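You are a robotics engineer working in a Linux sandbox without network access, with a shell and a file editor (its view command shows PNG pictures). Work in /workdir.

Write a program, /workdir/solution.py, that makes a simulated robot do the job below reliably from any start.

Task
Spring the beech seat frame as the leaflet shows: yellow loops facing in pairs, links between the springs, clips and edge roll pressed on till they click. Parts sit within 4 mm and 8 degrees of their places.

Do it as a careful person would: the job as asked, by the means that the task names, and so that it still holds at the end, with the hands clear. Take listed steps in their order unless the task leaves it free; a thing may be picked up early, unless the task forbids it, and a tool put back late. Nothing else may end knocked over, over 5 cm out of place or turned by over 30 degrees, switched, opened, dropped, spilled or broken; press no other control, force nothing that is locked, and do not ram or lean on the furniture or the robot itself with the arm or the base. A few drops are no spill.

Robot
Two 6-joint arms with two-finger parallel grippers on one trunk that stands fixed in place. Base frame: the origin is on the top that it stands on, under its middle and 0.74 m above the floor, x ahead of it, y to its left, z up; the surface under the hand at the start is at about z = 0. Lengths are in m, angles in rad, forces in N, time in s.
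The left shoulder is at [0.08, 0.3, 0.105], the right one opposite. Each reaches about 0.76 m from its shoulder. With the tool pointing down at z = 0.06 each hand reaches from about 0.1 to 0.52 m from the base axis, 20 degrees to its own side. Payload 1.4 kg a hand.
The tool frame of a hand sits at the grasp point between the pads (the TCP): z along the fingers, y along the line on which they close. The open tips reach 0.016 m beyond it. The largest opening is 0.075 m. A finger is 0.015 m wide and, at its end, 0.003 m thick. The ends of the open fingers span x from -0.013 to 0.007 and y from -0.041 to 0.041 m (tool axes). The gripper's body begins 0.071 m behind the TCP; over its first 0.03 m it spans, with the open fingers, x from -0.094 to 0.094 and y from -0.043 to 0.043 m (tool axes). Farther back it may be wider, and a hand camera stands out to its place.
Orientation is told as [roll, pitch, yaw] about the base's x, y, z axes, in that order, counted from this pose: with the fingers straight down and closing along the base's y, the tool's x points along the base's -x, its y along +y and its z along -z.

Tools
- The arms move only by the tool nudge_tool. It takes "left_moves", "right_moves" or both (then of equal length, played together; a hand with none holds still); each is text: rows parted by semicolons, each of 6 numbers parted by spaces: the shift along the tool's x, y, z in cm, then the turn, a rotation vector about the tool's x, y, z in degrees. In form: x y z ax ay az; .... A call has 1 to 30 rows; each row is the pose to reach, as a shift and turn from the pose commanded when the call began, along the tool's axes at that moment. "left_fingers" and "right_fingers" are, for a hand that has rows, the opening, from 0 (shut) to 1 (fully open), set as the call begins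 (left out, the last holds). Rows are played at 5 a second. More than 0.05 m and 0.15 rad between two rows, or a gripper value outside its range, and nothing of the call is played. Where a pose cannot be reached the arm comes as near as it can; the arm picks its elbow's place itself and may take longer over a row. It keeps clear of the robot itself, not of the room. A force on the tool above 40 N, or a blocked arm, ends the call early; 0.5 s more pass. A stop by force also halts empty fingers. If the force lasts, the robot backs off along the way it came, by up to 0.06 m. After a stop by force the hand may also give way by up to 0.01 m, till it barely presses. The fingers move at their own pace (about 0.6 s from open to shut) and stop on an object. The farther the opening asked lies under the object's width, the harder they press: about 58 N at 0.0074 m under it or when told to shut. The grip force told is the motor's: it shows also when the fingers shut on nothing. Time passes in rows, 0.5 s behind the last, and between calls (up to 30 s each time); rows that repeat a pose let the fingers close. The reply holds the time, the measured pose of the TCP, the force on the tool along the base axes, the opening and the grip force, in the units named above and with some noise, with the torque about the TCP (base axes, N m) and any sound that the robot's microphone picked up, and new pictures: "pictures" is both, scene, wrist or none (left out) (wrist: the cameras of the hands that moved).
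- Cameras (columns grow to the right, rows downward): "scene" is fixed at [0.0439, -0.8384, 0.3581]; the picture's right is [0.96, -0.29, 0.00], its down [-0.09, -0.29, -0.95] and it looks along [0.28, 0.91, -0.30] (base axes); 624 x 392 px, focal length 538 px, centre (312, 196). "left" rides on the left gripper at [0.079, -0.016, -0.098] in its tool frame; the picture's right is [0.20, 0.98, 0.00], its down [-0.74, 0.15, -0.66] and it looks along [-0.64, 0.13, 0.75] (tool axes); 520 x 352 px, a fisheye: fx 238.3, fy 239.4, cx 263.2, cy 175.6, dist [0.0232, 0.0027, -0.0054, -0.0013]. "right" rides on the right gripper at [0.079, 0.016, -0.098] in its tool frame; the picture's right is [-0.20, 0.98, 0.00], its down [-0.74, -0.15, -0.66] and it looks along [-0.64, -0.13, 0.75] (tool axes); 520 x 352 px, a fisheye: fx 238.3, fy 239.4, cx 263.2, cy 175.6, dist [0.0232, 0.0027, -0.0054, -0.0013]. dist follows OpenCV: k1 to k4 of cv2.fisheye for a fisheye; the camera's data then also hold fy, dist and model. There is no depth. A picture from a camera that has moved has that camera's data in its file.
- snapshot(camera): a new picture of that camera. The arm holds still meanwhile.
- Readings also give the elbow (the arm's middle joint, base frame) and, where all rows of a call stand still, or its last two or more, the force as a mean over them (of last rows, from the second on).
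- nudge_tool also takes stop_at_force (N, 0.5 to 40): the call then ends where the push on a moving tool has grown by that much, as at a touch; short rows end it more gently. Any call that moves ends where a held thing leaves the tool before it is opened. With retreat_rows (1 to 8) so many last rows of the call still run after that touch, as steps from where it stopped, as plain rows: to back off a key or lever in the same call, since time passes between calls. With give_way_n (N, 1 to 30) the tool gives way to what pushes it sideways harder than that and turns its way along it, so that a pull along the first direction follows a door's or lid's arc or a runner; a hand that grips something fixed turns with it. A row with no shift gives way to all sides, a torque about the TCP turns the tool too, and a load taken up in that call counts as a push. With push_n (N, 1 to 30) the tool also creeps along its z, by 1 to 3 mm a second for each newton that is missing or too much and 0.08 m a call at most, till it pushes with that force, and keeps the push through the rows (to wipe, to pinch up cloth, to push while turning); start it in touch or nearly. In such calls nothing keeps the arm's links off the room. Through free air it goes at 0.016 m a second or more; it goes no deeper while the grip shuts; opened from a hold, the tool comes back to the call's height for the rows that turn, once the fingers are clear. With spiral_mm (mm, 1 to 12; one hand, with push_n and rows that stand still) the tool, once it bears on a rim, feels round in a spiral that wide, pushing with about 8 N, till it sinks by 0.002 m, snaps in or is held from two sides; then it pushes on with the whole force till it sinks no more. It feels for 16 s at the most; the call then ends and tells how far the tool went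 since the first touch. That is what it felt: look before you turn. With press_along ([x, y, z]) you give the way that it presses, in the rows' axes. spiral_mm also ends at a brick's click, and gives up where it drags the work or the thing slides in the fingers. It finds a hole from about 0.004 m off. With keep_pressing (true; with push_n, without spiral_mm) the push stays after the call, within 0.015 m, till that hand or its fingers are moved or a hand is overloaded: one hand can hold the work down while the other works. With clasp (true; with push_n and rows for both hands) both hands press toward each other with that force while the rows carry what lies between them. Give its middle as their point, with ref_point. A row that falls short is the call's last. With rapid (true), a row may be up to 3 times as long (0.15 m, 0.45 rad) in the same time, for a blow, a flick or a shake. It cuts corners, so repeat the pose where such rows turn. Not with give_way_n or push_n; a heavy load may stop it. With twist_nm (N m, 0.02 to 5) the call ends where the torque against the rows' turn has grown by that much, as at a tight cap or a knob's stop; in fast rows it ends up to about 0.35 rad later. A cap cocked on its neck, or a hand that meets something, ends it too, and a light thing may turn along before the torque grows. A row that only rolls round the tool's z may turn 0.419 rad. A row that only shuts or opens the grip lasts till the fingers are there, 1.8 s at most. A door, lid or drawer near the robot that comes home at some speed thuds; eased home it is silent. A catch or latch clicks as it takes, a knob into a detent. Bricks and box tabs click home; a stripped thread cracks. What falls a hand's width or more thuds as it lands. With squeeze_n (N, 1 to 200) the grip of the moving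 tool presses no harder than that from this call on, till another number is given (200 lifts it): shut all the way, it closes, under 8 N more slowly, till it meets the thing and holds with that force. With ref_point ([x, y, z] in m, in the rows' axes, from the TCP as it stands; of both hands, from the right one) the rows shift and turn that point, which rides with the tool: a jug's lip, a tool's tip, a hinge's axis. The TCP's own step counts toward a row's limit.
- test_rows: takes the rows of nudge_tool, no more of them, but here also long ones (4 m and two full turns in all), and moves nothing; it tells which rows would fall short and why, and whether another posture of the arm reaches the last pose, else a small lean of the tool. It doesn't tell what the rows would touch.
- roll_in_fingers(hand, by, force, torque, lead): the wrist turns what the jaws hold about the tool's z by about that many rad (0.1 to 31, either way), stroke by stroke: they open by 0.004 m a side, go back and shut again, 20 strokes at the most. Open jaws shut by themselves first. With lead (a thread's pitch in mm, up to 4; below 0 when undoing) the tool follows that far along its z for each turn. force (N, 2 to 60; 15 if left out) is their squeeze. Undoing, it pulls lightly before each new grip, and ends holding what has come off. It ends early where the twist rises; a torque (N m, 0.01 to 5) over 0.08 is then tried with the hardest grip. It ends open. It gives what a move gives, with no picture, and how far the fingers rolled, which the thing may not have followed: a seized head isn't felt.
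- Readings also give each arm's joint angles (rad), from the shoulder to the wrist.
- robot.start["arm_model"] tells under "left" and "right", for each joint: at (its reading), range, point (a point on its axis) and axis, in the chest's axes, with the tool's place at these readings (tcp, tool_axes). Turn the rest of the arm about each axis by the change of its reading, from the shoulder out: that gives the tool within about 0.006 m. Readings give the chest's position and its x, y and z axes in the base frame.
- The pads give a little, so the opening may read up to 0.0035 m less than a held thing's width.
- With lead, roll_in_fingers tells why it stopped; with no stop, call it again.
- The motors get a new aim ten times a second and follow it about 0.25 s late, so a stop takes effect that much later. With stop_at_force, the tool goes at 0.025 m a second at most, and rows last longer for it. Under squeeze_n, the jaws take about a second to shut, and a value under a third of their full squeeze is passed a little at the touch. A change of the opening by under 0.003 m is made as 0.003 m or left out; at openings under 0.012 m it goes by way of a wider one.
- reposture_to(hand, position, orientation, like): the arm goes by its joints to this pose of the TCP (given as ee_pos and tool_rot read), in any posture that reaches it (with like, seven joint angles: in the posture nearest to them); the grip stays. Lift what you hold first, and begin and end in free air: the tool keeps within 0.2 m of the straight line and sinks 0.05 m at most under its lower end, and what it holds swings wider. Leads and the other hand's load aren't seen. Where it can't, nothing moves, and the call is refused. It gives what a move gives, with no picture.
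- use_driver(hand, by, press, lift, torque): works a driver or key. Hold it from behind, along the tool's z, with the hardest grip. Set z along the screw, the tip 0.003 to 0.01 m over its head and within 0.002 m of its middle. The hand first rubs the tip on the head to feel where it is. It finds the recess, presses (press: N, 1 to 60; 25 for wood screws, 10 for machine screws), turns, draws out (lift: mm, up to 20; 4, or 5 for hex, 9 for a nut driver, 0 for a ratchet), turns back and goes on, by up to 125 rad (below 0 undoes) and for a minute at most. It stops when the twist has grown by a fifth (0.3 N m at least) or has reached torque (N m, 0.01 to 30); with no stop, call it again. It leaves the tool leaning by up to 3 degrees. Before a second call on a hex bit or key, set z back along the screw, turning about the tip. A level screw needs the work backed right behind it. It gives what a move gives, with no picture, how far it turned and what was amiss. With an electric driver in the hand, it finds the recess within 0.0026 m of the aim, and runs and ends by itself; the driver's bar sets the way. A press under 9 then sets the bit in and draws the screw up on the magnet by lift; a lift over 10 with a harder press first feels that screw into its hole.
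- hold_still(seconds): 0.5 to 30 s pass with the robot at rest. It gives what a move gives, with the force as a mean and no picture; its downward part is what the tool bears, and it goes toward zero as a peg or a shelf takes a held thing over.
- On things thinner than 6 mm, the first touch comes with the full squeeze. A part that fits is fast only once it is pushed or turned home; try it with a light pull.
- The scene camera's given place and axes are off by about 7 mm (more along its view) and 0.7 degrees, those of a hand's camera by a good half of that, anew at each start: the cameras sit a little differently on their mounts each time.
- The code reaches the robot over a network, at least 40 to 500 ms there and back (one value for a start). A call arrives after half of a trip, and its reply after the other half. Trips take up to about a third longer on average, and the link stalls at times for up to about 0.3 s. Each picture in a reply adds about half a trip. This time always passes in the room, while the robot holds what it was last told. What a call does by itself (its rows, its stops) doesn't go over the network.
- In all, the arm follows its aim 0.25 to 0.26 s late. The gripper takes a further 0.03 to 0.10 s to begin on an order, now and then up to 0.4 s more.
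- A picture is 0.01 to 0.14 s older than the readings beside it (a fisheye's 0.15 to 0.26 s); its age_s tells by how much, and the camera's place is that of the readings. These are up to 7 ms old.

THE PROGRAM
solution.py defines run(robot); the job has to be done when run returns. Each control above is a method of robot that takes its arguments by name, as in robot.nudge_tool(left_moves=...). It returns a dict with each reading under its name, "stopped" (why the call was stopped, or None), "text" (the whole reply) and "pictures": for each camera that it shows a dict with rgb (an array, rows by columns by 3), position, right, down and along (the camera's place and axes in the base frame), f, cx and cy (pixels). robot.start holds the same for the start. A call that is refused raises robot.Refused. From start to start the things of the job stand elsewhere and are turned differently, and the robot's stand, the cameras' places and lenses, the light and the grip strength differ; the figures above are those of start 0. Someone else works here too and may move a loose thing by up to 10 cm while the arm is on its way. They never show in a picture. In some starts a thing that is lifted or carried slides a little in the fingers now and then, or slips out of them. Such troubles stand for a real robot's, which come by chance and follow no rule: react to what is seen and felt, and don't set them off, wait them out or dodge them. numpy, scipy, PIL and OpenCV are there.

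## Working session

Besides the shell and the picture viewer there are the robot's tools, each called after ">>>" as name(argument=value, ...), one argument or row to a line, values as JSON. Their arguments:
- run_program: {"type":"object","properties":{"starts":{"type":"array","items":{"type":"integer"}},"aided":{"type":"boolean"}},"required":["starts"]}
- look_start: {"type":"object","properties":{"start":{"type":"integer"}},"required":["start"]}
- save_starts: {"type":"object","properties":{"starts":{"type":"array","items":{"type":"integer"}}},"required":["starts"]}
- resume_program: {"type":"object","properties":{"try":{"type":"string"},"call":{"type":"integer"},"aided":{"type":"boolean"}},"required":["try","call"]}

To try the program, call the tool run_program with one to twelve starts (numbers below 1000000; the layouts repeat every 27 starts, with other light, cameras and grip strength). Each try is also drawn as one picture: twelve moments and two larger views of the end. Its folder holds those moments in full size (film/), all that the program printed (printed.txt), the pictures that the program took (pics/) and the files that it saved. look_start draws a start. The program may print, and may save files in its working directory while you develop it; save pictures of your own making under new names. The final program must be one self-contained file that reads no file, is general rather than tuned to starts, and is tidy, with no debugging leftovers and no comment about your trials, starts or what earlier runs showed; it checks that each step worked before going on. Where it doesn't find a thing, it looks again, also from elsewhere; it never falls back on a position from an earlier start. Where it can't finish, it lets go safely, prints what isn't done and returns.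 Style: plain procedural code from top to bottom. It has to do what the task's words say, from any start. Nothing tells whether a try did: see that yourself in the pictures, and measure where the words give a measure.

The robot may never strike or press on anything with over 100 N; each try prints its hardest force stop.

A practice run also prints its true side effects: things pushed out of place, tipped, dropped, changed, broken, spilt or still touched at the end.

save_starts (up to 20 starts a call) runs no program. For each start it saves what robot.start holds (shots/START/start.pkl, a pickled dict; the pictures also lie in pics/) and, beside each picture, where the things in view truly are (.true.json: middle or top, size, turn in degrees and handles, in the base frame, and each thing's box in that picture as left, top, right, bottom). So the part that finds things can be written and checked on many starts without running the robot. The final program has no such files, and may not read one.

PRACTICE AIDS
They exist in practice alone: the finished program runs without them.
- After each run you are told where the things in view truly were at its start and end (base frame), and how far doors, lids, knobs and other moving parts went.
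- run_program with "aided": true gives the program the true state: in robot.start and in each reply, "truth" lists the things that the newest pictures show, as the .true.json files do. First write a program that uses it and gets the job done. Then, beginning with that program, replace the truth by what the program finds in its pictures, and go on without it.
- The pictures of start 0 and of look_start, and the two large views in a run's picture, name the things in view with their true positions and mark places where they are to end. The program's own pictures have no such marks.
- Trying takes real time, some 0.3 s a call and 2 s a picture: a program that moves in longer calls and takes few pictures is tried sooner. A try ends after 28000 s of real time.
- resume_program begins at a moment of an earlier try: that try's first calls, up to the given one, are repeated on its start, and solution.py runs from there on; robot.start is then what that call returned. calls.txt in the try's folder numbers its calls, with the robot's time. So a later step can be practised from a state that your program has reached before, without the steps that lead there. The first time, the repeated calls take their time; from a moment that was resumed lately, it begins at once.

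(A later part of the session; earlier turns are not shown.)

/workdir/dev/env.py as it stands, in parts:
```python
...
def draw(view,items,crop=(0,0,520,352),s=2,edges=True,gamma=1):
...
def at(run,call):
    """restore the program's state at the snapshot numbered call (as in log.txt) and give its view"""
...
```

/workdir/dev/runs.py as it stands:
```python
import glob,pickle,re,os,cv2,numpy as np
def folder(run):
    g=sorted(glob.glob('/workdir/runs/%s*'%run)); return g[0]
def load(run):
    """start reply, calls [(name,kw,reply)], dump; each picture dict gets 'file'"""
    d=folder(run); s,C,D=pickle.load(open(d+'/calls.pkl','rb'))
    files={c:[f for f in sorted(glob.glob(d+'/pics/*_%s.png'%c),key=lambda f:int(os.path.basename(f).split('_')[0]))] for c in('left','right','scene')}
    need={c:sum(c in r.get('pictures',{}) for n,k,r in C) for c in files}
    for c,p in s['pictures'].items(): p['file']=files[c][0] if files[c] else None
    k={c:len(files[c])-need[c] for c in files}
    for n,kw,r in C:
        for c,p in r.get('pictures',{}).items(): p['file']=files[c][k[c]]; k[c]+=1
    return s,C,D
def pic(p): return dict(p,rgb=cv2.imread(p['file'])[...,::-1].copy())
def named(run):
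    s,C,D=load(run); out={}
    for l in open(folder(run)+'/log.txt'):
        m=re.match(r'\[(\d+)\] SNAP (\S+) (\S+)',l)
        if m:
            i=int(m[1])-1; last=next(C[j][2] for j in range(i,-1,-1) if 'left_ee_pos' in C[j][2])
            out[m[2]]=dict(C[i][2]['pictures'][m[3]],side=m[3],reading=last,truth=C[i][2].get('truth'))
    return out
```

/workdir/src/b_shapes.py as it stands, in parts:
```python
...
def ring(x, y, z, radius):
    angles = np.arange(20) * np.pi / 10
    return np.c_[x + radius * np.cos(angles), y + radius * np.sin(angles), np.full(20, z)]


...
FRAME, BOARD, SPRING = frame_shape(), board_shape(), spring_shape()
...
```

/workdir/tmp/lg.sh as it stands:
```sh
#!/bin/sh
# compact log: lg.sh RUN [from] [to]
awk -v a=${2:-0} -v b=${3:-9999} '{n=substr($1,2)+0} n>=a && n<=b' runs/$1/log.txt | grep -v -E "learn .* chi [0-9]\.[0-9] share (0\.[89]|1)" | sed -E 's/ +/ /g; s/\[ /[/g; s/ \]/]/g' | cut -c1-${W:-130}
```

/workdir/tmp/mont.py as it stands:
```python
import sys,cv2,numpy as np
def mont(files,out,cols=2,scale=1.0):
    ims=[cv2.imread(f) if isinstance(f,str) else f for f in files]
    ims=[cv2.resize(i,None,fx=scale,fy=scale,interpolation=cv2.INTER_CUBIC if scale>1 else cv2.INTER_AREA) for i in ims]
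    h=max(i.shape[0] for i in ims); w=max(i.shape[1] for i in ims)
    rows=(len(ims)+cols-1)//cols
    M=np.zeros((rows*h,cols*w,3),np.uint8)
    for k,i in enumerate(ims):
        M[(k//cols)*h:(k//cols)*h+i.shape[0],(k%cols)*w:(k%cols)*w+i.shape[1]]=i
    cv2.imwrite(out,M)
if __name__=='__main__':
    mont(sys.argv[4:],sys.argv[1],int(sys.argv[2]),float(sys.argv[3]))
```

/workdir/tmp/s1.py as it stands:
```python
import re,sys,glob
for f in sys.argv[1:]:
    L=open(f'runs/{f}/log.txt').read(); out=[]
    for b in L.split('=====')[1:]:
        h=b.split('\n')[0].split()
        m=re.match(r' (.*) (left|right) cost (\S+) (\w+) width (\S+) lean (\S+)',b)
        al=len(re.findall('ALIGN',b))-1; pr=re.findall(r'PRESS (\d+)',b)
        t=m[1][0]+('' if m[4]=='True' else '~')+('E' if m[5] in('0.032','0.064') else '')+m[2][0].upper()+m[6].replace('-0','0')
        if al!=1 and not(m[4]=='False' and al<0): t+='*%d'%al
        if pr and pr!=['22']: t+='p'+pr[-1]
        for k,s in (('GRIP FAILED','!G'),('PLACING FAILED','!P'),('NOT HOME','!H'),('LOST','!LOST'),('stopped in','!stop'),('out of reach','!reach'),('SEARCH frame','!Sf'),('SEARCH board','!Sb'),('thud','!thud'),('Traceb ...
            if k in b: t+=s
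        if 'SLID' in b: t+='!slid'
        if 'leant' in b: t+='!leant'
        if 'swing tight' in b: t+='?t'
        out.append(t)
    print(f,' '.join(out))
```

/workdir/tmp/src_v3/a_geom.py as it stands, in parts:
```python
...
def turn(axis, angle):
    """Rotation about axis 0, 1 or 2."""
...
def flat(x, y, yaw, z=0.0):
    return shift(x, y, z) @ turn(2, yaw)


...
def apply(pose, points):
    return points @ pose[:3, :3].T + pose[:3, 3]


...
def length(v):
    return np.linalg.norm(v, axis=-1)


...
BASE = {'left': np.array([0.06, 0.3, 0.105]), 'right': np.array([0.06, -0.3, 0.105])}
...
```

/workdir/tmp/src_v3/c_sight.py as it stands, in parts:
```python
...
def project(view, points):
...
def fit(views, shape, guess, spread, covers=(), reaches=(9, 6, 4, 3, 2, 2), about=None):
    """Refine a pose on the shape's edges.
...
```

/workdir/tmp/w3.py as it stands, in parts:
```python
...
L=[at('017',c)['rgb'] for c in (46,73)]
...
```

>>> run_program(
  starts=[13,16,20,22,23,24,25,26,29,30,31,36],
)

```text
start 13: the program ran to its end; ended at 1391 s after 482 calls; force stops 0; side effects: none; picture: runs/024_start13/film.png
truly, at the start (base frame, m): beech seat frame middle [0.39, 0.144, 0.022], turned -87.0 degrees; zigzag spring middle [0.243, 0.443, 0.01], turned -11.0 degrees; zigzag spring middle [0.347, 0.491, 0.01], turned 5.0 degrees; zigzag spring middle [0.425, 0.509, 0.01], turned 1.0 degrees; zigzag spring middle [0.51, 0.475, 0.01], turned -5.0 degrees; spring link middle [0.413, -0.193, 0.01], turned -86.0 degrees; spring link middle [0.551, -0.275, 0.01], turned -107.0 degrees; spring link middle [0.591, -0.144, 0.01], turned -117.0 degrees; spring link middle [0.459, -0.329, 0.01], turned 88.0 degrees; spring clip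 middle [0.3, -0.201, 0.019], turned -97.0 degrees; spring clip middle [0.294, -0.246, 0.019], turned -97.0 degrees; spring clip middle [0.289, -0.292, 0.019], turned -97.0 degrees; spring clip middle [0.283, -0.338, 0.019], turned -97.0 degrees; spring clip middle [0.356, -0.207, 0.019], turned -97.0 degrees; spring clip middle [0.35, -0.253, 0.019], turned -97.0 degrees; spring clip middle [0.345, -0.299, 0.019], turned -97.0 degrees
truly, at the end (base frame, m): beech seat frame middle [0.387, 0.153, 0.022], turned -88.0 degrees; zigzag spring middle [0.394, 0.244, 0.038], turned -88.0 degrees; zigzag spring middle [0.397, 0.122, 0.038], turned -88.0 degrees; zigzag spring middle [0.396, 0.18, 0.038], turned 91.0 degrees; zigzag spring middle [0.399, 0.06, 0.038], turned 92.0 degrees; spring link middle [0.398, 0.09, 0.048], turned -89.0 degrees; spring link middle [0.421, 0.154, 0.048], turned -89.0 degrees; spring link middle [0.396, 0.212, 0.048], turned 92.0 degrees; spring link middle [0.371, 0.151, 0.048], turned -89.0 degrees; spring clip middle [0.508, 0.125, 0.031], turned -89.0 degrees; spring clip middle [0.506, 0.187, 0.031], turned -88.0 degrees; spring clip middle [0.285, 0.181, 0.031], turned -89.0 degrees; spring clip middle [0.504, 0.249, 0.031], turned -88.0 degrees; spring clip middle [0.509, 0.063, 0.031], turned -89.0 degrees; spring clip middle [0.287, 0.119, 0.031], turned -89.0 degrees; spring clip middle [0.284, 0.243, 0.031], turned -88.0 degrees

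start 16: the program ran to its end; ended at 368 s after 135 calls; force stops 0; side effects: wsprung spring3 is still touched; picture: runs/024_start16/film.png
truly, at the start (base frame, m): beech seat frame middle [0.423, 0.12, 0.022], turned -93.0 degrees; zigzag spring middle [0.207, 0.461, 0.01], turned -28.0 degrees; zigzag spring middle [0.355, 0.5, 0.01], turned 0.0 degrees; zigzag spring middle [0.433, 0.479, 0.01], turned -1.0 degrees; zigzag spring middle [0.526, 0.447, 0.01], turned 1.0 degrees; spring link middle [0.527, -0.196, 0.01], turned -89.0 degrees; spring link middle [0.543, -0.284, 0.01], turned -109.0 degrees; spring link middle [0.431, -0.237, 0.01], turned -82.0 degrees; spring link middle [0.598, -0.202, 0.01], turned -109.0 degrees; spring clip middle [0.273, -0.22, 0.019], turned -80.0 degrees; spring clip middle [0.281, -0.265, 0.019], turned -80.0 degrees; spring clip middle [0.288, -0.311, 0.019], turned -80.0 degrees; spring clip middle [0.296, -0.356, 0.019], turned -80.0 degrees; spring clip middle [0.328, -0.21, 0.019], turned -80.0 degrees; spring clip middle [0.336, -0.256, 0.019], turned -80.0 degrees; spring clip middle [0.344, -0.301, 0.019], turned -80.0 degrees
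truly, at the end (base frame, m): beech seat frame middle [0.423, 0.12, 0.022], turned -93.0 degrees; zigzag spring middle [0.436, 0.212, 0.038], turned -93.0 degrees; zigzag spring middle [0.436, 0.151, 0.039], turned 87.0 degrees; zigzag spring middle [0.432, 0.09, 0.038], turned -93.0 degrees; zigzag spring middle [0.117, 0.5, 0.038], turned 168.0 degrees; spring link middle [0.527, -0.196, 0.01], turned -89.0 degrees; spring link middle [0.543, -0.284, 0.01], turned -109.0 degrees; spring link middle [0.431, -0.237, 0.01], turned -82.0 degrees; spring link middle [0.598, -0.202, 0.01], turned -109.0 degrees; spring clip middle [0.273, -0.22, 0.019], turned -80.0 degrees; spring clip middle [0.281, -0.265, 0.019], turned -80.0 degrees; spring clip middle [0.288, -0.311, 0.019], turned -80.0 degrees; spring clip middle [0.296, -0.356, 0.019], turned -80.0 degrees; spring clip middle [0.328, -0.21, 0.019], turned -80.0 degrees; spring clip middle [0.336, -0.256, 0.019], turned -80.0 degrees; spring clip middle [0.344, -0.301, 0.019], turned -80.0 degrees
Not done: the spring at x = 0.093, y = 0.000 on the frame.
Not done: the clip at x = -0.093, y = -0.110 on the frame.
Not done: the clip at x = -0.093, y = 0.110 on the frame.
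Not done: the clip at x = -0.031, y = -0.110 on the frame.
Not done: the clip at x = -0.031, y = 0.110 on the frame.
Not done: the clip at x = 0.031, y = -0.110 on the frame.
Not done: the clip at x = 0.031, y = 0.110 on the frame.
Not done: the clip at x = 0.093, y = -0.110 on the frame.
Not done: the clip at x = 0.093, y = 0.110 on the frame.
Not done: the link at x = -0.062, y = 0.000 on the frame.
Not done: the link at x = 0.062, y = 0.000 on the frame.
Not done: the link at x = 0.000, y = -0.025 on the frame.
Not done: the link at x = 0.000, y = 0.025 on the frame.
Not done: the edge roll at x = 0.000, y = -0.146 on the frame.

start 20: the program ran to its end; ended at 1057 s after 410 calls; force stops 0; side effects: none; picture: runs/024_start20/film.png
truly, at the start (base frame, m): beech seat frame middle [0.331, 0.212, 0.022], turned -173.0 degrees; zigzag spring middle [0.101, 0.529, 0.01], turned 7.0 degrees; zigzag spring middle [0.248, 0.561, 0.01], turned 27.0 degrees; zigzag spring middle [0.374, 0.6, 0.01], turned 1.0 degrees; zigzag spring middle [0.46, 0.585, 0.01], turned 8.0 degrees; spring link middle [0.353, -0.092, 0.01], turned -98.0 degrees; spring link middle [0.515, -0.133, 0.01], turned 72.0 degrees; spring link middle [0.424, -0.071, 0.01], turned 133.0 degrees; spring link middle [0.44, -0.232, 0.01], turned -112.0 degrees; spring clip middle [0.16, -0.071, 0.019], turned -72.0 degrees; spring clip middle [0.174, -0.115, 0.019], turned -72.0 degrees; spring clip middle [0.188, -0.159, 0.019], turned -72.0 degrees; spring clip middle [0.202, -0.203, 0.019], turned -72.0 degrees; spring clip middle [0.213, -0.054, 0.019], turned -72.0 degrees; spring clip middle [0.227, -0.098, 0.019], turned -72.0 degrees; spring clip middle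 [0.241, -0.142, 0.019], turned -72.0 degrees
truly, at the end (base frame, m): beech seat frame middle [0.331, 0.212, 0.022], turned -173.0 degrees; zigzag spring middle [0.424, 0.213, 0.038], turned -173.0 degrees; zigzag spring middle [0.301, 0.198, 0.038], turned -173.0 degrees; zigzag spring middle [0.362, 0.205, 0.038], turned 6.0 degrees; zigzag spring middle [0.24, 0.192, 0.038], turned 7.0 degrees; spring link middle [0.392, 0.21, 0.048], turned 6.0 degrees; spring link middle [0.328, 0.226, 0.048], turned -173.0 degrees; spring link middle [0.27, 0.195, 0.048], turned 7.0 degrees; spring link middle [0.334, 0.178, 0.048], turned -173.0 degrees; spring clip middle [0.375, 0.096, 0.031], turned 7.0 degrees; spring clip middle [0.288, 0.308, 0.031], turned 7.0 degrees; spring clip middle [0.227, 0.301, 0.031], turned 6.0 degrees; spring clip middle [0.411, 0.322, 0.031], turned 7.0 degrees; spring clip middle [0.437, 0.103, 0.031], turned 7.0 degrees; spring clip middle [0.35, 0.315, 0.031], turned 7.0 degrees; spring clip middle [0.314, 0.089, 0.031], turned 6.0 degrees

start 22: the program ran to its end; ended at 1082 s after 366 calls; force stops 0; side effects: none; picture: runs/024_start22/film.png
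truly, at the start (base frame, m): beech seat frame middle [0.359, 0.123, 0.022], turned -96.0 degrees; zigzag spring middle [0.178, 0.459, 0.01], turned 12.0 degrees; zigzag spring middle [0.331, 0.478, 0.01], turned -14.0 degrees; zigzag spring middle [0.428, 0.507, 0.01], turned -3.0 degrees; zigzag spring middle [0.505, 0.491, 0.01], turned 4.0 degrees; spring link middle [0.407, -0.148, 0.01], turned -25.0 degrees; spring link middle [0.392, -0.285, 0.01], turned -91.0 degrees; spring link middle [0.556, -0.185, 0.01], turned -60.0 degrees; spring link middle [0.483, -0.295, 0.01], turned -110.0 degrees; spring clip middle [0.213, -0.16, 0.019], turned -79.0 degrees; spring clip middle [0.222, -0.205, 0.019], turned -79.0 degrees; spring clip middle [0.231, -0.25, 0.019], turned -79.0 degrees; spring clip middle [0.24, -0.295, 0.019], turned -79.0 degrees; spring clip middle [0.267, -0.149, 0.019], turned -79.0 degrees; spring clip middle [0.276, -0.194, 0.019], turned -79.0 degrees; spring clip middle [0.286, -0.239, 0.019], turned -79.0 degrees
truly, at the end (base frame, m): beech seat frame middle [0.359, 0.123, 0.022], turned -96.0 degrees; zigzag spring middle [0.378, 0.213, 0.038], turned -96.0 degrees; zigzag spring middle [0.361, 0.029, 0.038], turned 84.0 degrees; zigzag spring middle [0.368, 0.092, 0.038], turned -95.0 degrees; zigzag spring middle [0.373, 0.152, 0.038], turned 84.0 degrees; spring link middle [0.347, 0.125, 0.048], turned 84.0 degrees; spring link middle [0.364, 0.06, 0.048], turned 85.0 degrees; spring link middle [0.396, 0.12, 0.048], turned 84.0 degrees; spring link middle [0.376, 0.184, 0.048], turned -95.0 degrees; spring clip middle [0.269, 0.225, 0.031], turned -96.0 degrees; spring clip middle [0.263, 0.164, 0.031], turned -95.0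 degrees; spring clip middle [0.256, 0.102, 0.031], turned 85.0 degrees; spring clip middle [0.488, 0.203, 0.033], turned -95.0 degrees; spring clip middle [0.482, 0.141, 0.031], turned -96.0 degrees; spring clip middle [0.47, 0.018, 0.031], turned -95.0 degrees; spring clip middle [0.25, 0.04, 0.031], turned -96.0 degrees

start 23: the program ran to its end; ended at 923 s after 373 calls; force stops 0; side effects: none; picture: runs/024_start23/film.png
truly, at the start (base frame, m): beech seat frame middle [0.308, 0.186, 0.022], turned -80.0 degrees; zigzag spring middle [0.253, 0.502, 0.01], turned 7.0 degrees; zigzag spring middle [0.348, 0.507, 0.01], turned -1.0 degrees; zigzag spring middle [0.426, 0.536, 0.01], turned -1.0 degrees; zigzag spring middle [0.498, 0.55, 0.01], turned 0.0 degrees; spring link middle [0.351, -0.108, 0.01], turned -72.0 degrees; spring link middle [0.392, -0.24, 0.01], turned -55.0 degrees; spring link middle [0.594, -0.121, 0.01], turned -116.0 degrees; spring link middle [0.512, -0.169, 0.01], turned -75.0 degrees; spring clip middle [0.153, -0.125, 0.019], turned -60.0 degrees; spring clip middle [0.222, -0.244, 0.019], turned -60.0 degrees; spring clip middle [0.201, -0.097, 0.019], turned -60.0 degrees; spring clip middle [0.224, -0.137, 0.019], turned -60.0 degrees; spring clip middle [0.248, -0.176, 0.019], turned -60.0 degrees; spring clip middle [0.271, -0.216, 0.019], turned -60.0 degrees; edge roll middle [0.388, -0.035, 0.013], turned 0.0 degrees
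truly, at the end (base frame, m): beech seat frame middle [0.308, 0.186, 0.022], turned -80.0 degrees; zigzag spring middle [0.302, 0.28, 0.038], turned -80.0 degrees; zigzag spring middle [0.322, 0.158, 0.038], turned -80.0 degrees; zigzag spring middle [0.312, 0.218, 0.038], turned 99.0 degrees; zigzag spring middle [0.334, 0.097, 0.038], turned 100.0 degrees; spring link middle [0.307, 0.249, 0.048], turned -81.0 degrees; spring link middle [0.328, 0.128, 0.048], turned 101.0 degrees; spring link middle [0.342, 0.193, 0.048], turned -80.0 degrees; spring link middle [0.294, 0.183, 0.048], turned -80.0 degrees; spring clip middle [0.443, 0.116, 0.031], turned 101.0 degrees; spring clip middle [0.193, 0.26, 0.031], turned -80.0 degrees; spring clip middle [0.41, 0.299, 0.031], turned -80.0 degrees; spring clip middle [0.215, 0.138, 0.031], turned 100.0 degrees; spring clip middle [0.421, 0.238, 0.031], turned -80.0 degrees; spring clip middle [0.204, 0.199, 0.031], turned -80.0 degrees; spring clip middle [0.432, 0.177, 0.031], turned -80.0 degrees

start 24: the program ran to its end; ended at 991 s after 367 calls; force stops 0; side effects: none; picture: runs/024_start24/film.png
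truly, at the start (base frame, m): beech seat frame middle [0.348, 0.24, 0.022], turned -90.0 degrees; zigzag spring middle [0.178, 0.573, 0.01], turned 0.0 degrees; zigzag spring middle [0.265, 0.59, 0.01], turned -5.0 degrees; zigzag spring middle [0.396, 0.553, 0.01], turned -20.0 degrees; zigzag spring middle [0.508, 0.605, 0.01], turned -1.0 degrees; spring link middle [0.373, -0.067, 0.01], turned -102.0 degrees; spring link middle [0.423, -0.194, 0.01], turned -61.0 degrees; spring link middle [0.522, -0.032, 0.01], turned -94.0 degrees; spring link middle [0.542, -0.2, 0.01], turned -109.0 degrees; spring clip middle [0.194, -0.104, 0.019], turned -79.0 degrees; spring clip middle [0.203, -0.149, 0.019], turned -79.0 degrees; spring clip middle [0.212, -0.194, 0.019], turned -79.0 degrees; spring clip middle [0.22, -0.239, 0.019], turned -79.0 degrees; spring clip middle [0.249, -0.093, 0.019], turned -79.0 degrees; spring clip middle [0.258, -0.138, 0.019], turned -79.0 degrees; spring clip middle [0.267, -0.183, 0.019], turned -79.0 degrees
truly, at the end (base frame, m): beech seat frame middle [0.348, 0.24, 0.022], turned -90.0 degrees; zigzag spring middle [0.357, 0.334, 0.038], turned -90.0 degrees; zigzag spring middle [0.357, 0.21, 0.038], turned -91.0 degrees; zigzag spring middle [0.356, 0.149, 0.038], turned 90.0 degrees; zigzag spring middle [0.358, 0.272, 0.038], turned 90.0 degrees; spring link middle [0.358, 0.303, 0.048], turned -90.0 degrees; spring link middle [0.334, 0.241, 0.048], turned -90.0 degrees; spring link middle [0.382, 0.241, 0.048], turned -92.0 degrees; spring link middle [0.357, 0.179, 0.048], turned -91.0 degrees; spring clip middle [0.468, 0.272, 0.031], turned -90.0 degrees; spring clip middle [0.247, 0.209, 0.031], turned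 90.0 degrees; spring clip middle [0.468, 0.334, 0.031], turned 90.0 degrees; spring clip middle [0.468, 0.21, 0.031], turned -91.0 degrees; spring clip middle [0.247, 0.333, 0.031], turned 90.0 degrees; spring clip middle [0.247, 0.271, 0.031], turned 90.0 degrees; spring clip middle [0.468, 0.148, 0.031], turned -90.0 degrees

start 25: the program ran to its end; ended at 949 s after 392 calls; force stops 0; side effects: none; picture: runs/024_start25/film.png
truly, at the start (base frame, m): beech seat frame middle [0.416, 0.112, 0.022], turned -85.0 degrees; zigzag spring middle [0.262, 0.439, 0.01], turned 5.0 degrees; zigzag spring middle [0.353, 0.42, 0.01], turned 1.0 degrees; zigzag spring middle [0.431, 0.439, 0.01], turned -2.0 degrees; zigzag spring middle [0.549, 0.439, 0.01], turned 4.0 degrees; spring link middle [0.433, -0.222, 0.01], turned -80.0 degrees; spring link middle [0.413, -0.342, 0.01], turned -113.0 degrees; spring link middle [0.591, -0.218, 0.01], turned -93.0 degrees; spring link middle [0.526, -0.254, 0.01], turned 75.0 degrees; spring clip middle [0.262, -0.241, 0.019], turned -83.0 degrees; spring clip middle [0.268, -0.286, 0.019], turned -83.0 degrees; spring clip middle [0.273, -0.332, 0.019], turned -83.0 degrees; spring clip middle [0.278, -0.378, 0.019], turned -83.0 degrees; spring clip middle [0.318, -0.234, 0.019], turned -83.0 degrees; spring clip middle [0.323, -0.28, 0.019], turned -83.0 degrees; spring clip middle [0.329, -0.326, 0.019], turned -83.0 degrees
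truly, at the end (base frame, m): beech seat frame middle [0.416, 0.112, 0.022], turned -85.0 degrees; zigzag spring middle [0.423, 0.141, 0.038], turned 94.0 degrees; zigzag spring middle [0.418, 0.205, 0.038], turned -85.0 degrees; zigzag spring middle [0.428, 0.083, 0.038], turned -84.0 degrees; zigzag spring middle [0.432, 0.021, 0.038], turned 95.0 degrees; spring link middle [0.421, 0.173, 0.048], turned -86.0 degrees; spring link middle [0.431, 0.051, 0.048], turned -85.0 degrees; spring link middle [0.45, 0.115, 0.048], turned -85.0 degrees; spring link middle [0.4, 0.108, 0.048], turned 95.0 degrees; spring clip middle [0.533, 0.153, 0.031], turned -85.0 degrees; spring clip middle [0.544, 0.029, 0.031], turned -85.0 degrees; spring clip middle [0.319, 0.073, 0.031], turned -85.0 degrees; spring clip middle [0.314, 0.135, 0.031], turned -86.0 degrees; spring clip middle [0.538, 0.091, 0.031], turned -85.0 degrees; spring clip middle [0.528, 0.215, 0.031], turned -85.0 degrees; spring clip middle [0.309, 0.197, 0.031], turned 95.0 degrees

start 26: the program ran to its end; ended at 766 s after 284 calls; force stops 0; side effects: none; picture: runs/024_start26/film.png
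truly, at the start (base frame, m): beech seat frame middle [0.309, 0.076, 0.022], turned -84.0 degrees; zigzag spring middle [0.199, 0.403, 0.01], turned -5.0 degrees; zigzag spring middle [0.284, 0.4, 0.01], turned 4.0 degrees; zigzag spring middle [0.356, 0.434, 0.01], turned 2.0 degrees; zigzag spring middle [0.439, 0.406, 0.01], turned 7.0 degrees; spring link middle [0.343, -0.262, 0.01], turned -84.0 degrees; spring link middle [0.367, -0.363, 0.01], turned -59.0 degrees; spring link middle [0.437, -0.249, 0.01], turned -78.0 degrees; spring link middle [0.497, -0.303, 0.01], turned -85.0 degrees; spring clip middle [0.165, -0.273, 0.019], turned -69.0 degrees; spring clip middle [0.182, -0.316, 0.019], turned -69.0 degrees; spring clip middle [0.198, -0.359, 0.019], turned -69.0 degrees; spring clip middle [0.215, -0.402, 0.019], turned -69.0 degrees; spring clip middle [0.217, -0.253, 0.019], turned -69.0 degrees; spring clip middle [0.252, -0.286, 0.019], turned -50.0 degrees; spring clip middle [0.251, -0.338, 0.019], turned -69.0 degrees
truly, at the end (base frame, m): beech seat frame middle [0.309, 0.076, 0.022], turned -84.0 degrees; zigzag spring middle [0.322, 0.046, 0.038], turned -84.0 degrees; zigzag spring middle [0.328, -0.016, 0.038], turned 96.0 degrees; zigzag spring middle [0.309, 0.169, 0.038], turned -84.0 degrees; zigzag spring middle [0.316, 0.107, 0.038], turned 96.0 degrees; spring link middle [0.343, -0.262, 0.01], turned -84.0 degrees; spring link middle [0.367, -0.363, 0.01], turned -59.0 degrees; spring link middle [0.437, -0.249, 0.01], turned -78.0 degrees; spring link middle [0.497, -0.303, 0.01], turned -85.0 degrees; spring clip middle [0.206, 0.096, 0.031], turned 96.0 degrees; spring clip middle [0.219, -0.027, 0.031], turned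 96.0 degrees; spring clip middle [0.2, 0.158, 0.031], turned 95.0 degrees; spring clip middle [0.425, 0.119, 0.031], turned -84.0 degrees; spring clip middle [0.419, 0.18, 0.031], turned -84.0 degrees; spring clip middle [0.252, -0.286, 0.019], turned -50.0 degrees; spring clip middle [0.432, 0.057, 0.031], turned -84.0 degrees
Not done: the clip at x = 0.031, y = -0.110 on the frame.
Not done: the clip at x = 0.093, y = 0.110 on the frame.
Not done: the link at x = -0.062, y = 0.000 on the frame.
Not done: the link at x = 0.062, y = 0.000 on the frame.
Not done: the link at x = 0.000, y = -0.025 on the frame.
Not done: the link at x = 0.000, y = 0.025 on the frame.
Not done: the edge roll at x = 0.000, y = -0.146 on the frame.

start 29: the program ran to its end; ended at 1153 s after 405 calls; force stops 0; side effects: none; picture: runs/024_start29/film.png
truly, at the start (base frame, m): beech seat frame middle [0.357, 0.053, 0.022], turned -91.0 degrees; zigzag spring middle [0.216, 0.365, 0.01], turned -7.0 degrees; zigzag spring middle [0.303, 0.374, 0.01], turned 2.0 degrees; zigzag spring middle [0.393, 0.375, 0.01], turned -9.0 degrees; zigzag spring middle [0.484, 0.408, 0.01], turned 2.0 degrees; spring link middle [0.399, -0.253, 0.01], turned -60.0 degrees; spring link middle [0.345, -0.4, 0.01], turned 41.0 degrees; spring link middle [0.478, -0.305, 0.01], turned 117.0 degrees; spring link middle [0.542, -0.28, 0.01], turned -53.0 degrees; spring clip middle [0.19, -0.272, 0.019], turned -89.0 degrees; spring clip middle [0.191, -0.318, 0.019], turned -89.0 degrees; spring clip middle [0.192, -0.364, 0.019], turned -89.0 degrees; spring clip middle [0.193, -0.41, 0.019], turned -89.0 degrees; spring clip middle [0.246, -0.271, 0.019], turned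 -89.0 degrees; spring clip middle [0.247, -0.317, 0.019], turned -89.0 degrees; spring clip middle [0.248, -0.363, 0.019], turned -89.0 degrees
truly, at the end (base frame, m): beech seat frame middle [0.357, 0.053, 0.022], turned -91.0 degrees; zigzag spring middle [0.367, 0.084, 0.038], turned 89.0 degrees; zigzag spring middle [0.366, 0.022, 0.038], turned -91.0 degrees; zigzag spring middle [0.367, 0.145, 0.038], turned -91.0 degrees; zigzag spring middle [0.366, -0.039, 0.038], turned 89.0 degrees; spring link middle [0.341, 0.053, 0.048], turned 89.0 degrees; spring link middle [0.367, 0.116, 0.048], turned 89.0 degrees; spring link middle [0.367, -0.008, 0.048], turned -90.0 degrees; spring link middle [0.391, 0.053, 0.048], turned 89.0 degrees; spring clip middle [0.258, 0.147, 0.031], turned 89.0 degrees; spring clip middle [0.478, 0.082, 0.031], turned 89.0 degrees; spring clip middle [0.257, 0.085, 0.031], turned 90.0 degrees; spring clip middle [0.476, -0.042, 0.031], turned -91.0 degrees; spring clip middle [0.478, 0.144, 0.031], turned -91.0 degrees; spring clip middle [0.255, -0.039, 0.031], turned -91.0 degrees; spring clip middle [0.256, 0.023, 0.031], turned -90.0 degrees

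start 30: the program ran to its end; ended at 304 s after 117 calls; force stops 0; side effects: none; picture: runs/024_start30/film.png
truly, at the start (base frame, m): beech seat frame middle [0.345, 0.027, 0.022], turned -91.0 degrees; zigzag spring middle [0.153, 0.339, 0.01], turned 0.0 degrees; zigzag spring middle [0.299, 0.374, 0.01], turned 12.0 degrees; zigzag spring middle [0.397, 0.348, 0.01], turned -5.0 degrees; zigzag spring middle [0.498, 0.416, 0.01], turned 8.0 degrees; spring link middle [0.367, -0.301, 0.01], turned 156.0 degrees; spring link middle [0.555, -0.373, 0.01], turned -88.0 degrees; spring link middle [0.596, -0.237, 0.01], turned -85.0 degrees; spring link middle [0.493, -0.283, 0.01], turned -68.0 degrees; spring clip middle [0.208, -0.269, 0.019], turned -111.0 degrees; spring clip middle [0.192, -0.312, 0.019], turned -111.0 degrees; spring clip middle [0.176, -0.355, 0.019], turned -111.0 degrees; spring clip middle [0.159, -0.398, 0.019], turned -111.0 degrees; spring clip middle [0.261, -0.289, 0.019], turned -111.0 degrees; spring clip middle [0.244, -0.332, 0.019], turned -111.0 degrees; spring clip middle [0.228, -0.375, 0.019], turned -111.0 degrees
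truly, at the end (base frame, m): beech seat frame middle [0.345, 0.027, 0.022], turned -91.0 degrees; zigzag spring middle [0.153, 0.339, 0.01], turned 0.0 degrees; zigzag spring middle [0.353, -0.004, 0.038], turned -91.0 degrees; zigzag spring middle [0.355, 0.121, 0.038], turned -91.0 degrees; zigzag spring middle [0.353, -0.067, 0.038], turned 89.0 degrees; spring link middle [0.367, -0.301, 0.01], turned 156.0 degrees; spring link middle [0.555, -0.373, 0.01], turned -88.0 degrees; spring link middle [0.596, -0.237, 0.01], turned -85.0 degrees; spring link middle [0.493, -0.283, 0.01], turned -68.0 degrees; spring clip middle [0.208, -0.269, 0.019], turned -111.0 degrees; spring clip middle [0.192, -0.312, 0.019], turned -111.0 degrees; spring clip middle [0.176, -0.355, 0.019], turned -111.0 degrees; spring clip middle [0.159, -0.398, 0.019], turned -111.0 degrees; spring clip middle [0.261, -0.289, 0.019], turned -111.0 degrees; spring clip middle [0.244, -0.332, 0.019], turned -111.0 degrees; spring clip middle [0.228, -0.375, 0.019], turned -111.0 degrees
Not done: the spring at x = -0.031, y = 0.000 on the frame.
Not done: the clip at x = -0.093, y = -0.110 on the frame.
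Not done: the clip at x = -0.093, y = 0.110 on the frame.
Not done: the clip at x = -0.031, y = -0.110 on the frame.
Not done: the clip at x = -0.031, y = 0.110 on the frame.
Not done: the clip at x = 0.031, y = -0.110 on the frame.
Not done: the clip at x = 0.031, y = 0.110 on the frame.
Not done: the clip at x = 0.093, y = -0.110 on the frame.
Not done: the clip at x = 0.093, y = 0.110 on the frame.
Not done: the link at x = -0.062, y = 0.000 on the frame.
Not done: the link at x = 0.062, y = 0.000 on the frame.
Not done: the link at x = 0.000, y = -0.025 on the frame.
Not done: the link at x = 0.000, y = 0.025 on the frame.
Not done: the edge roll at x = 0.000, y = -0.146 on the frame.

start 31: the program ran to its end; ended at 1099 s after 451 calls; force stops 0; side effects: none; picture: runs/024_start31/film.png
truly, at the start (base frame, m): beech seat frame middle [0.393, 0.124, 0.022], turned -3.0 degrees; zigzag spring middle [0.252, 0.439, 0.01], turned -7.0 degrees; zigzag spring middle [0.339, 0.417, 0.01], turned -4.0 degrees; zigzag spring middle [0.421, 0.419, 0.01], turned -2.0 degrees; zigzag spring middle [0.588, 0.502, 0.01], turned 13.0 degrees; spring link middle [0.416, -0.241, 0.01], turned -54.0 degrees; spring link middle [0.399, -0.354, 0.01], turned -122.0 degrees; spring link middle [0.618, -0.207, 0.01], turned 148.0 degrees; spring link middle [0.547, -0.286, 0.01], turned -77.0 degrees; spring clip middle [0.195, -0.245, 0.019], turned -71.0 degrees; spring clip middle [0.21, -0.288, 0.019], turned -71.0 degrees; spring clip middle [0.225, -0.332, 0.019], turned -71.0 degrees; spring clip middle [0.24, -0.375, 0.019], turned -71.0 degrees; spring clip middle [0.248, -0.226, 0.019], turned -71.0 degrees; spring clip middle [0.263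, -0.27, 0.019], turned -71.0 degrees; spring clip middle [0.278, -0.313, 0.019], turned -71.0 degrees
truly, at the end (base frame, m): beech seat frame middle [0.393, 0.125, 0.022], turned -3.0 degrees; zigzag spring middle [0.486, 0.13, 0.038], turned 177.0 degrees; zigzag spring middle [0.424, 0.134, 0.038], turned -3.0 degrees; zigzag spring middle [0.301, 0.139, 0.038], turned -3.0 degrees; zigzag spring middle [0.363, 0.137, 0.038], turned 177.0 degrees; spring link middle [0.455, 0.132, 0.048], turned 177.0 degrees; spring link middle [0.331, 0.139, 0.048], turned -3.0 degrees; spring link middle [0.391, 0.111, 0.048], turned 177.0 degrees; spring link middle [0.395, 0.16, 0.048], turned -3.0 degrees; spring clip middle [0.43, 0.243, 0.031], turned 178.0 degrees; spring clip middle [0.481, 0.02, 0.031], turned -3.0 degrees; spring clip middle [0.419, 0.023, 0.031], turned -3.0 degrees; spring clip middle [0.368, 0.246, 0.031], turned -3.0 degrees; spring clip middle [0.492, 0.24, 0.031], turned 177.0 degrees; spring clip middle [0.306, 0.249, 0.031], turned 177.0 degrees; spring clip middle [0.357, 0.026, 0.031], turned -2.0 degrees

start 36: the program ran to its end; ended at 909 s after 371 calls; force stops 0; side effects: none; picture: runs/024_start36/film.png
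truly, at the start (base frame, m): beech seat frame middle [0.39, -0.184, 0.022], turned 95.0 degrees; zigzag spring middle [0.269, 0.174, 0.01], turned 0.0 degrees; zigzag spring middle [0.337, 0.129, 0.01], turned 0.0 degrees; zigzag spring middle [0.449, 0.168, 0.01], turned 16.0 degrees; spring link middle [0.402, -0.487, 0.01], turned -118.0 degrees; spring link middle [0.4, -0.632, 0.01], turned -80.0 degrees; spring link middle [0.479, -0.486, 0.01], turned -85.0 degrees; spring link middle [0.553, -0.509, 0.01], turned -60.0 degrees; spring clip middle [0.279, -0.474, 0.019], turned -117.0 degrees; spring clip middle [0.258, -0.515, 0.019], turned -117.0 degrees; spring clip middle [0.237, -0.556, 0.019], turned -117.0 degrees; spring clip middle [0.216, -0.597, 0.019], turned -117.0 degrees; spring clip middle [0.329, -0.499, 0.019], turned -117.0 degrees; spring clip middle [0.308, -0.54, 0.019], turned -117.0 degrees; spring clip middle [0.287, -0.581, 0.019], turned -117.0 degrees; spring clip middle [0.266, -0.622, 0.019], turned -117.0 degrees
truly, at the end (base frame, m): beech seat frame middle [0.383, -0.185, 0.022], turned 93.0 degrees; zigzag spring middle [0.377, -0.277, 0.038], turned 93.0 degrees; zigzag spring middle [0.37, -0.154, 0.038], turned 93.0 degrees; zigzag spring middle [0.374, -0.216, 0.038], turned -87.0 degrees; zigzag spring middle [0.368, -0.093, 0.038], turned -87.0 degrees; spring link middle [0.375, -0.246, 0.048], turned 93.0 degrees; spring link middle [0.369, -0.124, 0.048], turned 93.0 degrees; spring link middle [0.347, -0.186, 0.048], turned 93.0 degrees; spring link middle [0.397, -0.183, 0.048], turned 93.0 degrees; spring clip middle [0.488, -0.272, 0.031], turned -87.0 degrees; spring clip middle [0.268, -0.284,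 0.031], turned -87.0 degrees; edge roll middle [0.518, -0.177, 0.045], turned -87.0 degrees; clip block middle [0.273, -0.548, 0.01], turned -117.0 degrees
```

```bash
cd /workdir
python3 tmp/s1.py $(ls runs | grep ^024) 2>&1 | cut -c1-330; W=170 tmp/lg.sh 024_start16 96 140
```

```text
024_start13 sL5 sL0 s~L15 sL10 sL5 c~R15 cL15*2 c~R15 cL25 c~R15 cL15 c~R15*2 cL5 cEL30 cER25 cR20*3 cR15*2 l~R35!G l~R35 lL-5?t lR30 l~R-20 lL-10 lR35 lL-10 eL15p29
024_start16 sL10 sL0 s~L15!slid sL15*-1!G sL-5
024_start20 s~L0 sL0 sL0 sL10 sL0 cER10?t cR15*2 cL0?t cL-5*2 cL0 cL0*3 cL0 cL0?t lL15*-1!G?t lR-25 lL10?t l~R-5!G?t l~R15 lL0?t l~R0?t lL0?t eL0p29
024_start22 sL5 sL0 sL-20*2 sL10 cEL25 cEL25 cEL15 cER20*2 cR25*2 cEL15 cR-10 cR0 lL30*-1!G lR40 lR15 lR30 lR25 eR15p29!Sf
024_start23 sL0 sL0*2 s~L15 sL0 sL0 cEL20 cEL20 cR-10*2?t cL-25*2?t cL-5 cL10*2 cR5?t cL0?t lR20 lL15?t lR40?t lR30?t eR15?t
024_start24 sL0 sL0 sL25 sL5 cEL30 cEL25 cEL20 cL-5 cL-5 cR-10?t cL10?t cL-5?t lR35 lL15?t lL-30 lL40 eL0p29!Sf
024_start25 sL10 sL5 s~L15 sL15 sL-10 cEL40 c~R10 cL15 cEL35 cEL35 cER35*3!stop cR25 cR15*2 cR10 l~R0 lL10 lR30*2 lER40 lR35 eR15p29
024_start26 sL10 sL5 s~L10 sL5 s~L0 sL15*2 cR-35*2 cR35 cEL35 cR25 cR-10*-1!G cER15*-1!G cR-10*2 cER-5*3 cER0*-1!G cR0*-1!G cER-5*-1!G cER-20*-1!G cER0*-1!G cER-25*-1!G cER20*-1!G cR0*-1!G cER-5*-1!G cER-20*-1!G cR-20*-1!G cER0*-1!G cER-25*-1!G cER40*-1!G cER20*-1!G cR0*-1!G
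024_start29 sL5 sL0 s~L5 sL10 sL-25 c~R-20 cL15 c~R0 cL10 cR30 cR-20 cER10 cR20 cR5 cR0*3 lR30*3 lR15 lR25 lR15 eR10p29!Sf
024_start30 sL10 sL0 s~L10 sL15
024_start31 sL5 sL0 s~L30 sL0 s~L0 sL10 c~ER-15!slid cL0*3 c~R5 cL0*2 c~R5 cL0 cEL30 cER25 cER5 cR15*3 cR10*3 l~R0 lL10 lR-15 lR-30 lR35 eR10p29
024_start36 sR-15 sR-15 sR25*2 sL15*2 cR20*-1!G!Sb cR20 cR15 cR15 cR15*3 cR0 cR0 cR0 cR0 lR15 lR0 lR30 lR20!Sf e~R0 eR-20p29
[96] sure spring [0.353 0.492 -0.012] 0 0.79 0.99
[98] sure spring [0.352 0.492 -0.] 1 0.72 0.93
[100] sure spring [0.351 0.493 -0.004] 1 0.7 0.82
[102] sure spring [0.352 0.492 -0.004] 1 0.59 0.99
[104] sure spring [0.351 0.492 -0.007] 1 0.81 0.96
[106] sure spring [0.351 0.492 -0.003] 1 0.57 0.98
[119] ===== spring left cost 0.1 True width 0.0285 lean -5 at [-0. 0.] [0.351 0.492 -0.003] [-0.031 0.] 
[122] track spring 0.98 190 1
[124] GRIP spring left off [0.9 -1.2 0.5 4.3 4.7 -2.6] width 0.0274
[127] held (0.91, 167, [0.1, 0.1, -0.3, 2.9, -12.2, -1.8])
[127] ALIGN depth -26.7 [-0.9 -0.4 31.2 -3.1 -13.6 0.5] [0. 0.]
[129] held (0.96, 176, [0.1, 0.1, -0.2, 1.3, -16.2, -1.1])
[129] ALIGN depth 3.0 [0.3 -1.5 1.5 -7.5 -4.1 3.1] [0. 0.]
[132] relocate 0.99 198 [0.8 -0.1 -0.2 0.4 -5.5 1.8]
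[132] STUCK
[132] STUCK
[132] STUCK
```

```bash
cd /workdir && W=210 tmp/lg.sh 024_start16 68 96 | grep -v sure; echo ------; W=170 tmp/lg.sh 024_start30 80 140 | tail -22
```

```text
[68] relocate 0.97 183 [0.2 -0.2 -0.8 -6.9 -1.5 1.2]
[72] learn left chi 9.2 share 0.77 538
[72] relocate 0.84 167 [-0.1 -0.9 -0.3 8.5 13.3 2.5]
[72] learn left chi 5.8 share 0.77 541
[72] relocate 0.89 101 [-0.9 -0.8 -0.7 9.7 1.3 -2.2]
[72] ===== spring left cost 3.4 False width 0.0285 lean 15 at [-0. 0.] [0.517 0.442 0.008] [0.093 0.] 
[74] track spring 0.96 189 8
[76] GRIP spring left off [-0.6 1. 0.7 -0.6 0.4 0.6] width 0.0276
[80] held (0.19, 36, [-0.6, 0.6, -0.2, -12.1, -19.4, -2.5]) (0.97, 175, [1.2, -0.0, -0.7, -100.4, -69.8, 25.3])
[80] SLID
[83] ===== spring left cost 0.5 True width 0.0285 lean 15 at [0. -0.] [0.114 0.502 2.902] [0.093 0.] 
[88] track spring 0.14 29 5
[88] GRIP FAILED
[90] SEARCH spring [0.1139 0.5017]
------
[81] GRIP spring left off [-0.2 -0.5 2.8 -1.5 4.2 3.6] width 0.0274
[84] held (0.96, 176, [0.8, -0.1, 0.0, -0.2, -8.9, 1.0])
[87] ===== spring left cost 0.4 True width 0.0285 lean 15 at [0. -0.] [0.457 0.346 1.647] [0.093 0.] 
[92] track spring 0.96 192 0
[94] GRIP spring left off [-0.1 0.6 0.5 0.6 3.1 2.3] width 0.0274
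[97] held (0.88, 143, [-1.6, -0.1, -1.1, 4.3, -15.6, 2.3])
[97] ALIGN depth -25.8 [0.6 2.4 30.3 12.3 1.3 -1.5] [0. 0.]
[99] held (0.85, 140, [-1.7, 0.1, -1.0, 9.5, -7.4, 0.3])
[99] ALIGN depth 4.6 [-0.1 0.9 -0.1 0.1 -5.5 -3.3] [0. 0.]
[102] relocate 0.96 193 [0.3 0.5 -0.6 0.6 -5.2 0.1]
[102] STUCK
[107] SEARCH spring [0.1449 0.3385]
[111] found spring [0.148 0.337 -0.02] 0.49
[111] sure spring [0.148 0.337 -0.02] 0 0.49 0.74
[111] STUCK
[113] SEARCH spring [0.1481 0.3374]
[117] found spring [0.148 0.337 -0.016] 0.53
[117] sure spring [0.148 0.337 -0.016] 0 0.53 0.77
[117] STUCK
```

```bash
cd /workdir && cat tmp/w6.py; python3 - <<'E'
import pickle,numpy as np
s,C,D=pickle.load(open('/workdir/runs/024_start16/calls.pkl','rb'))
for i in range(74,90):
    n,k,r=C[i-1]
    if n!='snapshot': print(i,n,'fing',k.get('left_fingers'),'rows',len(k.get('left_moves','').split(';')),'t',r['time'],np.round(r['left_ee_pos'],3),'w',r['left_grip_width'],'F',r['left_force'],r.get('heard',''))
E
S=1 COLS=3 python3 tmp/w6.py 024_start16:74,80,88,90,92,106
```

```text
exec(open('/workdir/dev/env.py').read())
# w6.py run:call ... : overlay of the belief
ims=[]; s=float(os.environ.get('S',1.5)); crop=eval(os.environ.get('CROP','(0,0,520,290)'))
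log=lambda *a:None
for a in sys.argv[1:]:
    r,cs=a.split(':')
    for c in cs.split(','):
        v=at(r,int(c)); it=[]
        if os.environ.get('OV','1')=='1':
            it=[(FRAME,frame_pose(),things())]+[(p['shape'],where(p)) for p in PARTS if p['rest']==v['side']]
        ims.append(label(draw(v,it,s=s,crop=crop),'%s %d'%(r,v['call'])))
mont(ims,'tmp/m.png',int(os.environ.get('COLS',2)),1)
75 nudge_tool fing None rows 17 t 206.7 [0.522 0.449 0.028] w 0.0426 F [-4.8, -1.3, -1.6] 
76 nudge_tool fing 0.0 rows 5 t 208.7 [0.522 0.45  0.028] w 0.0276 F [-3.3, -1.1, 0.0] 
77 nudge_tool fing None rows 7 t 211.1 [0.522 0.448 0.064] w 0.0276 F [7.6, 1.6, 2.0] 
78 nudge_tool fing None rows 18 t 215.5 [0.278 0.499 0.129] w 0.0276 F [5.1, 3.7, 1.6] 
79 nudge_tool fing None rows 18 t 220.0 [0.119 0.511 0.075] w 0.0274 F [0.2, 1.7, 4.4] 
81 nudge_tool fing None rows 18 t 224.8 [0.115 0.511 0.054] w 0.0256 F [-2.8, -7.1, 24.0] 
82 nudge_tool fing 0.5 rows 5 t 227.7 [0.115 0.511 0.058] w 0.0375 F [-0.5, -0.3, -0.2] 
83 nudge_tool fing None rows 6 t 229.8 [0.116 0.512 0.094] w 0.0375 F [1.9, 3.3, 1.0] 
84 nudge_tool fing None rows 3 t 231.5 [0.117 0.512 0.13 ] w 0.0375 F [-1.4, -1.0, -3.0] 
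85 reposture_to fing None rows 1 t 232.6 [0.116 0.512 0.13 ] w 0.0375 F [0.3, -0.1, 0.1] 
86 nudge_tool fing 0.5666666666666668 rows 20 t 237.4 [0.112 0.523 0.129] w 0.0426 F [-0.1, 0.6, -0.3] 
87 nudge_tool fing 0.5666666666666668 rows 19 t 242.0 [0.109 0.514 0.068] w 0.0426 F [0.3, 0.3, 0.4] 
89 nudge_tool fing 1.0 rows 28 t 249.0 [0.115 0.503 0.128] w 0.0745 F [0.8, 2.3, 0.0] 
```

View /workdir/tmp/m.png

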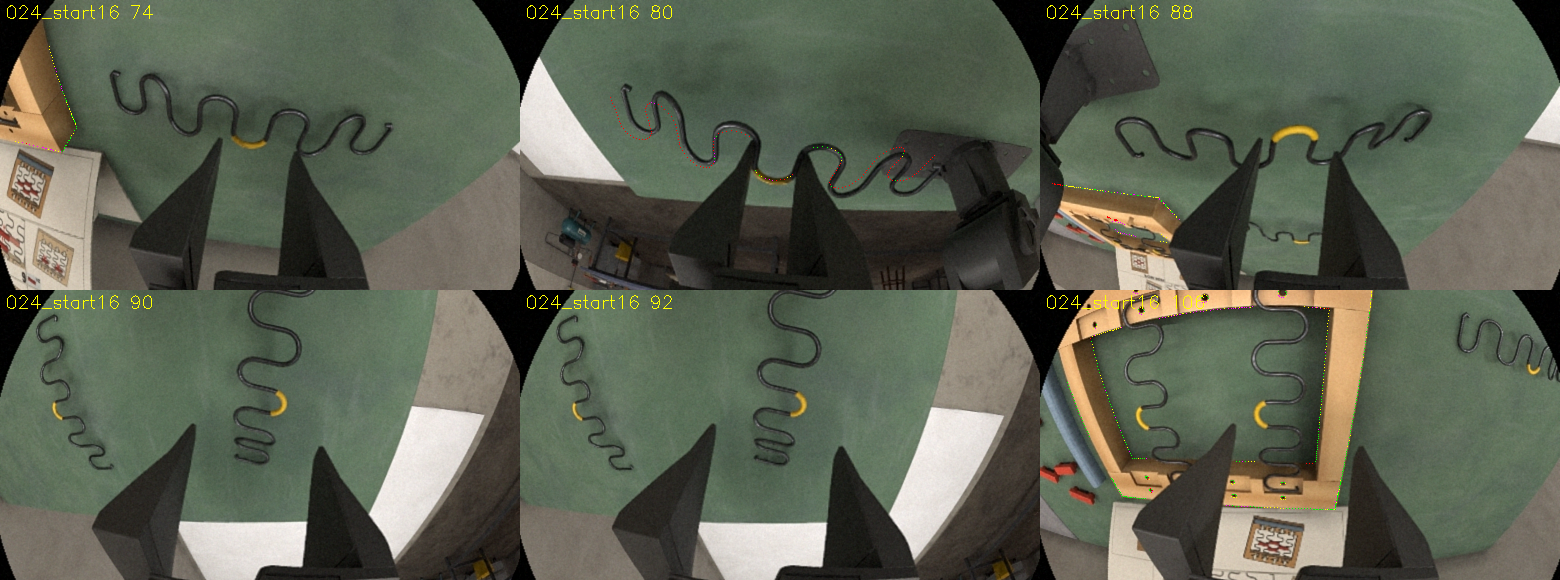

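```bash
cd /workdir && cat > tmp/q2.py <<'E'
exec(open('/workdir/dev/env.py').read())
log=lambda *a:None
V=[at('024_start16',c) for c in (88,90)]
best=[]
for t in (-.25,-.12,0,.12,.25):
  for r in (-.2,0,.2):
    g=flat(.114,.502,2.93,.028)@turn(0,t)@turn(1,r)
    f=fit(V,SPRING,g,[.01]*3+[.15]*3,reaches=(20,16,12,9,6,4,3,2,2)); best.append(f)
f=max(best,key=lambda f:f['share']); print(f['share'],f['seen']); L=apply(f['pose'],SPRING['line']); 
for k in list(range(0,200,14))+[199]: print((L[k]*1e3).round(0), round(length(L[k,:2]-BASE['left'][:2])*1e3))
v=V[0]; im=draw(v,[(SPRING,f['pose'])],s=2)
for r in (.06,.08,.1):
  for p in project(v,ring(*BASE['left'][:2],0,r)): cv2.circle(im,tuple((p*2).astype(int)),2,(255,255,0),-1)
v=at('024_start16',80); im2=draw(v,[],s=2,gamma=.7)
for r in (.06,.08,.1):
  for p in project(v,ring(*BASE['left'][:2],0,r)): cv2.circle(im2,tuple((p*2).astype(int)),2,(255,255,0),-1)
mont([im[:500,:700],im2[100:600,340:]],'tmp/m.png',2,1)
E
python3 tmp/q2.py
```

```text
0.4803370786516854 171
[150. 594.   3.] 307
[115. 597.   8.] 302
[129. 574.  10.] 283
[140. 552.  21.] 264
[106. 551.  31.] 255
[124. 530.  36.] 239
[130. 505.  40.] 217
[ 96. 503.  46.] 206
[117. 482.  47.] 191
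[118. 458.  51.] 169
[ 86. 454.  56.] 156
[109. 433.  50.] 142
[104. 408.  46.] 117
[ 74. 402.  52.] 103
[101. 384.  51.] 94
[108. 383.  51.] 96
```

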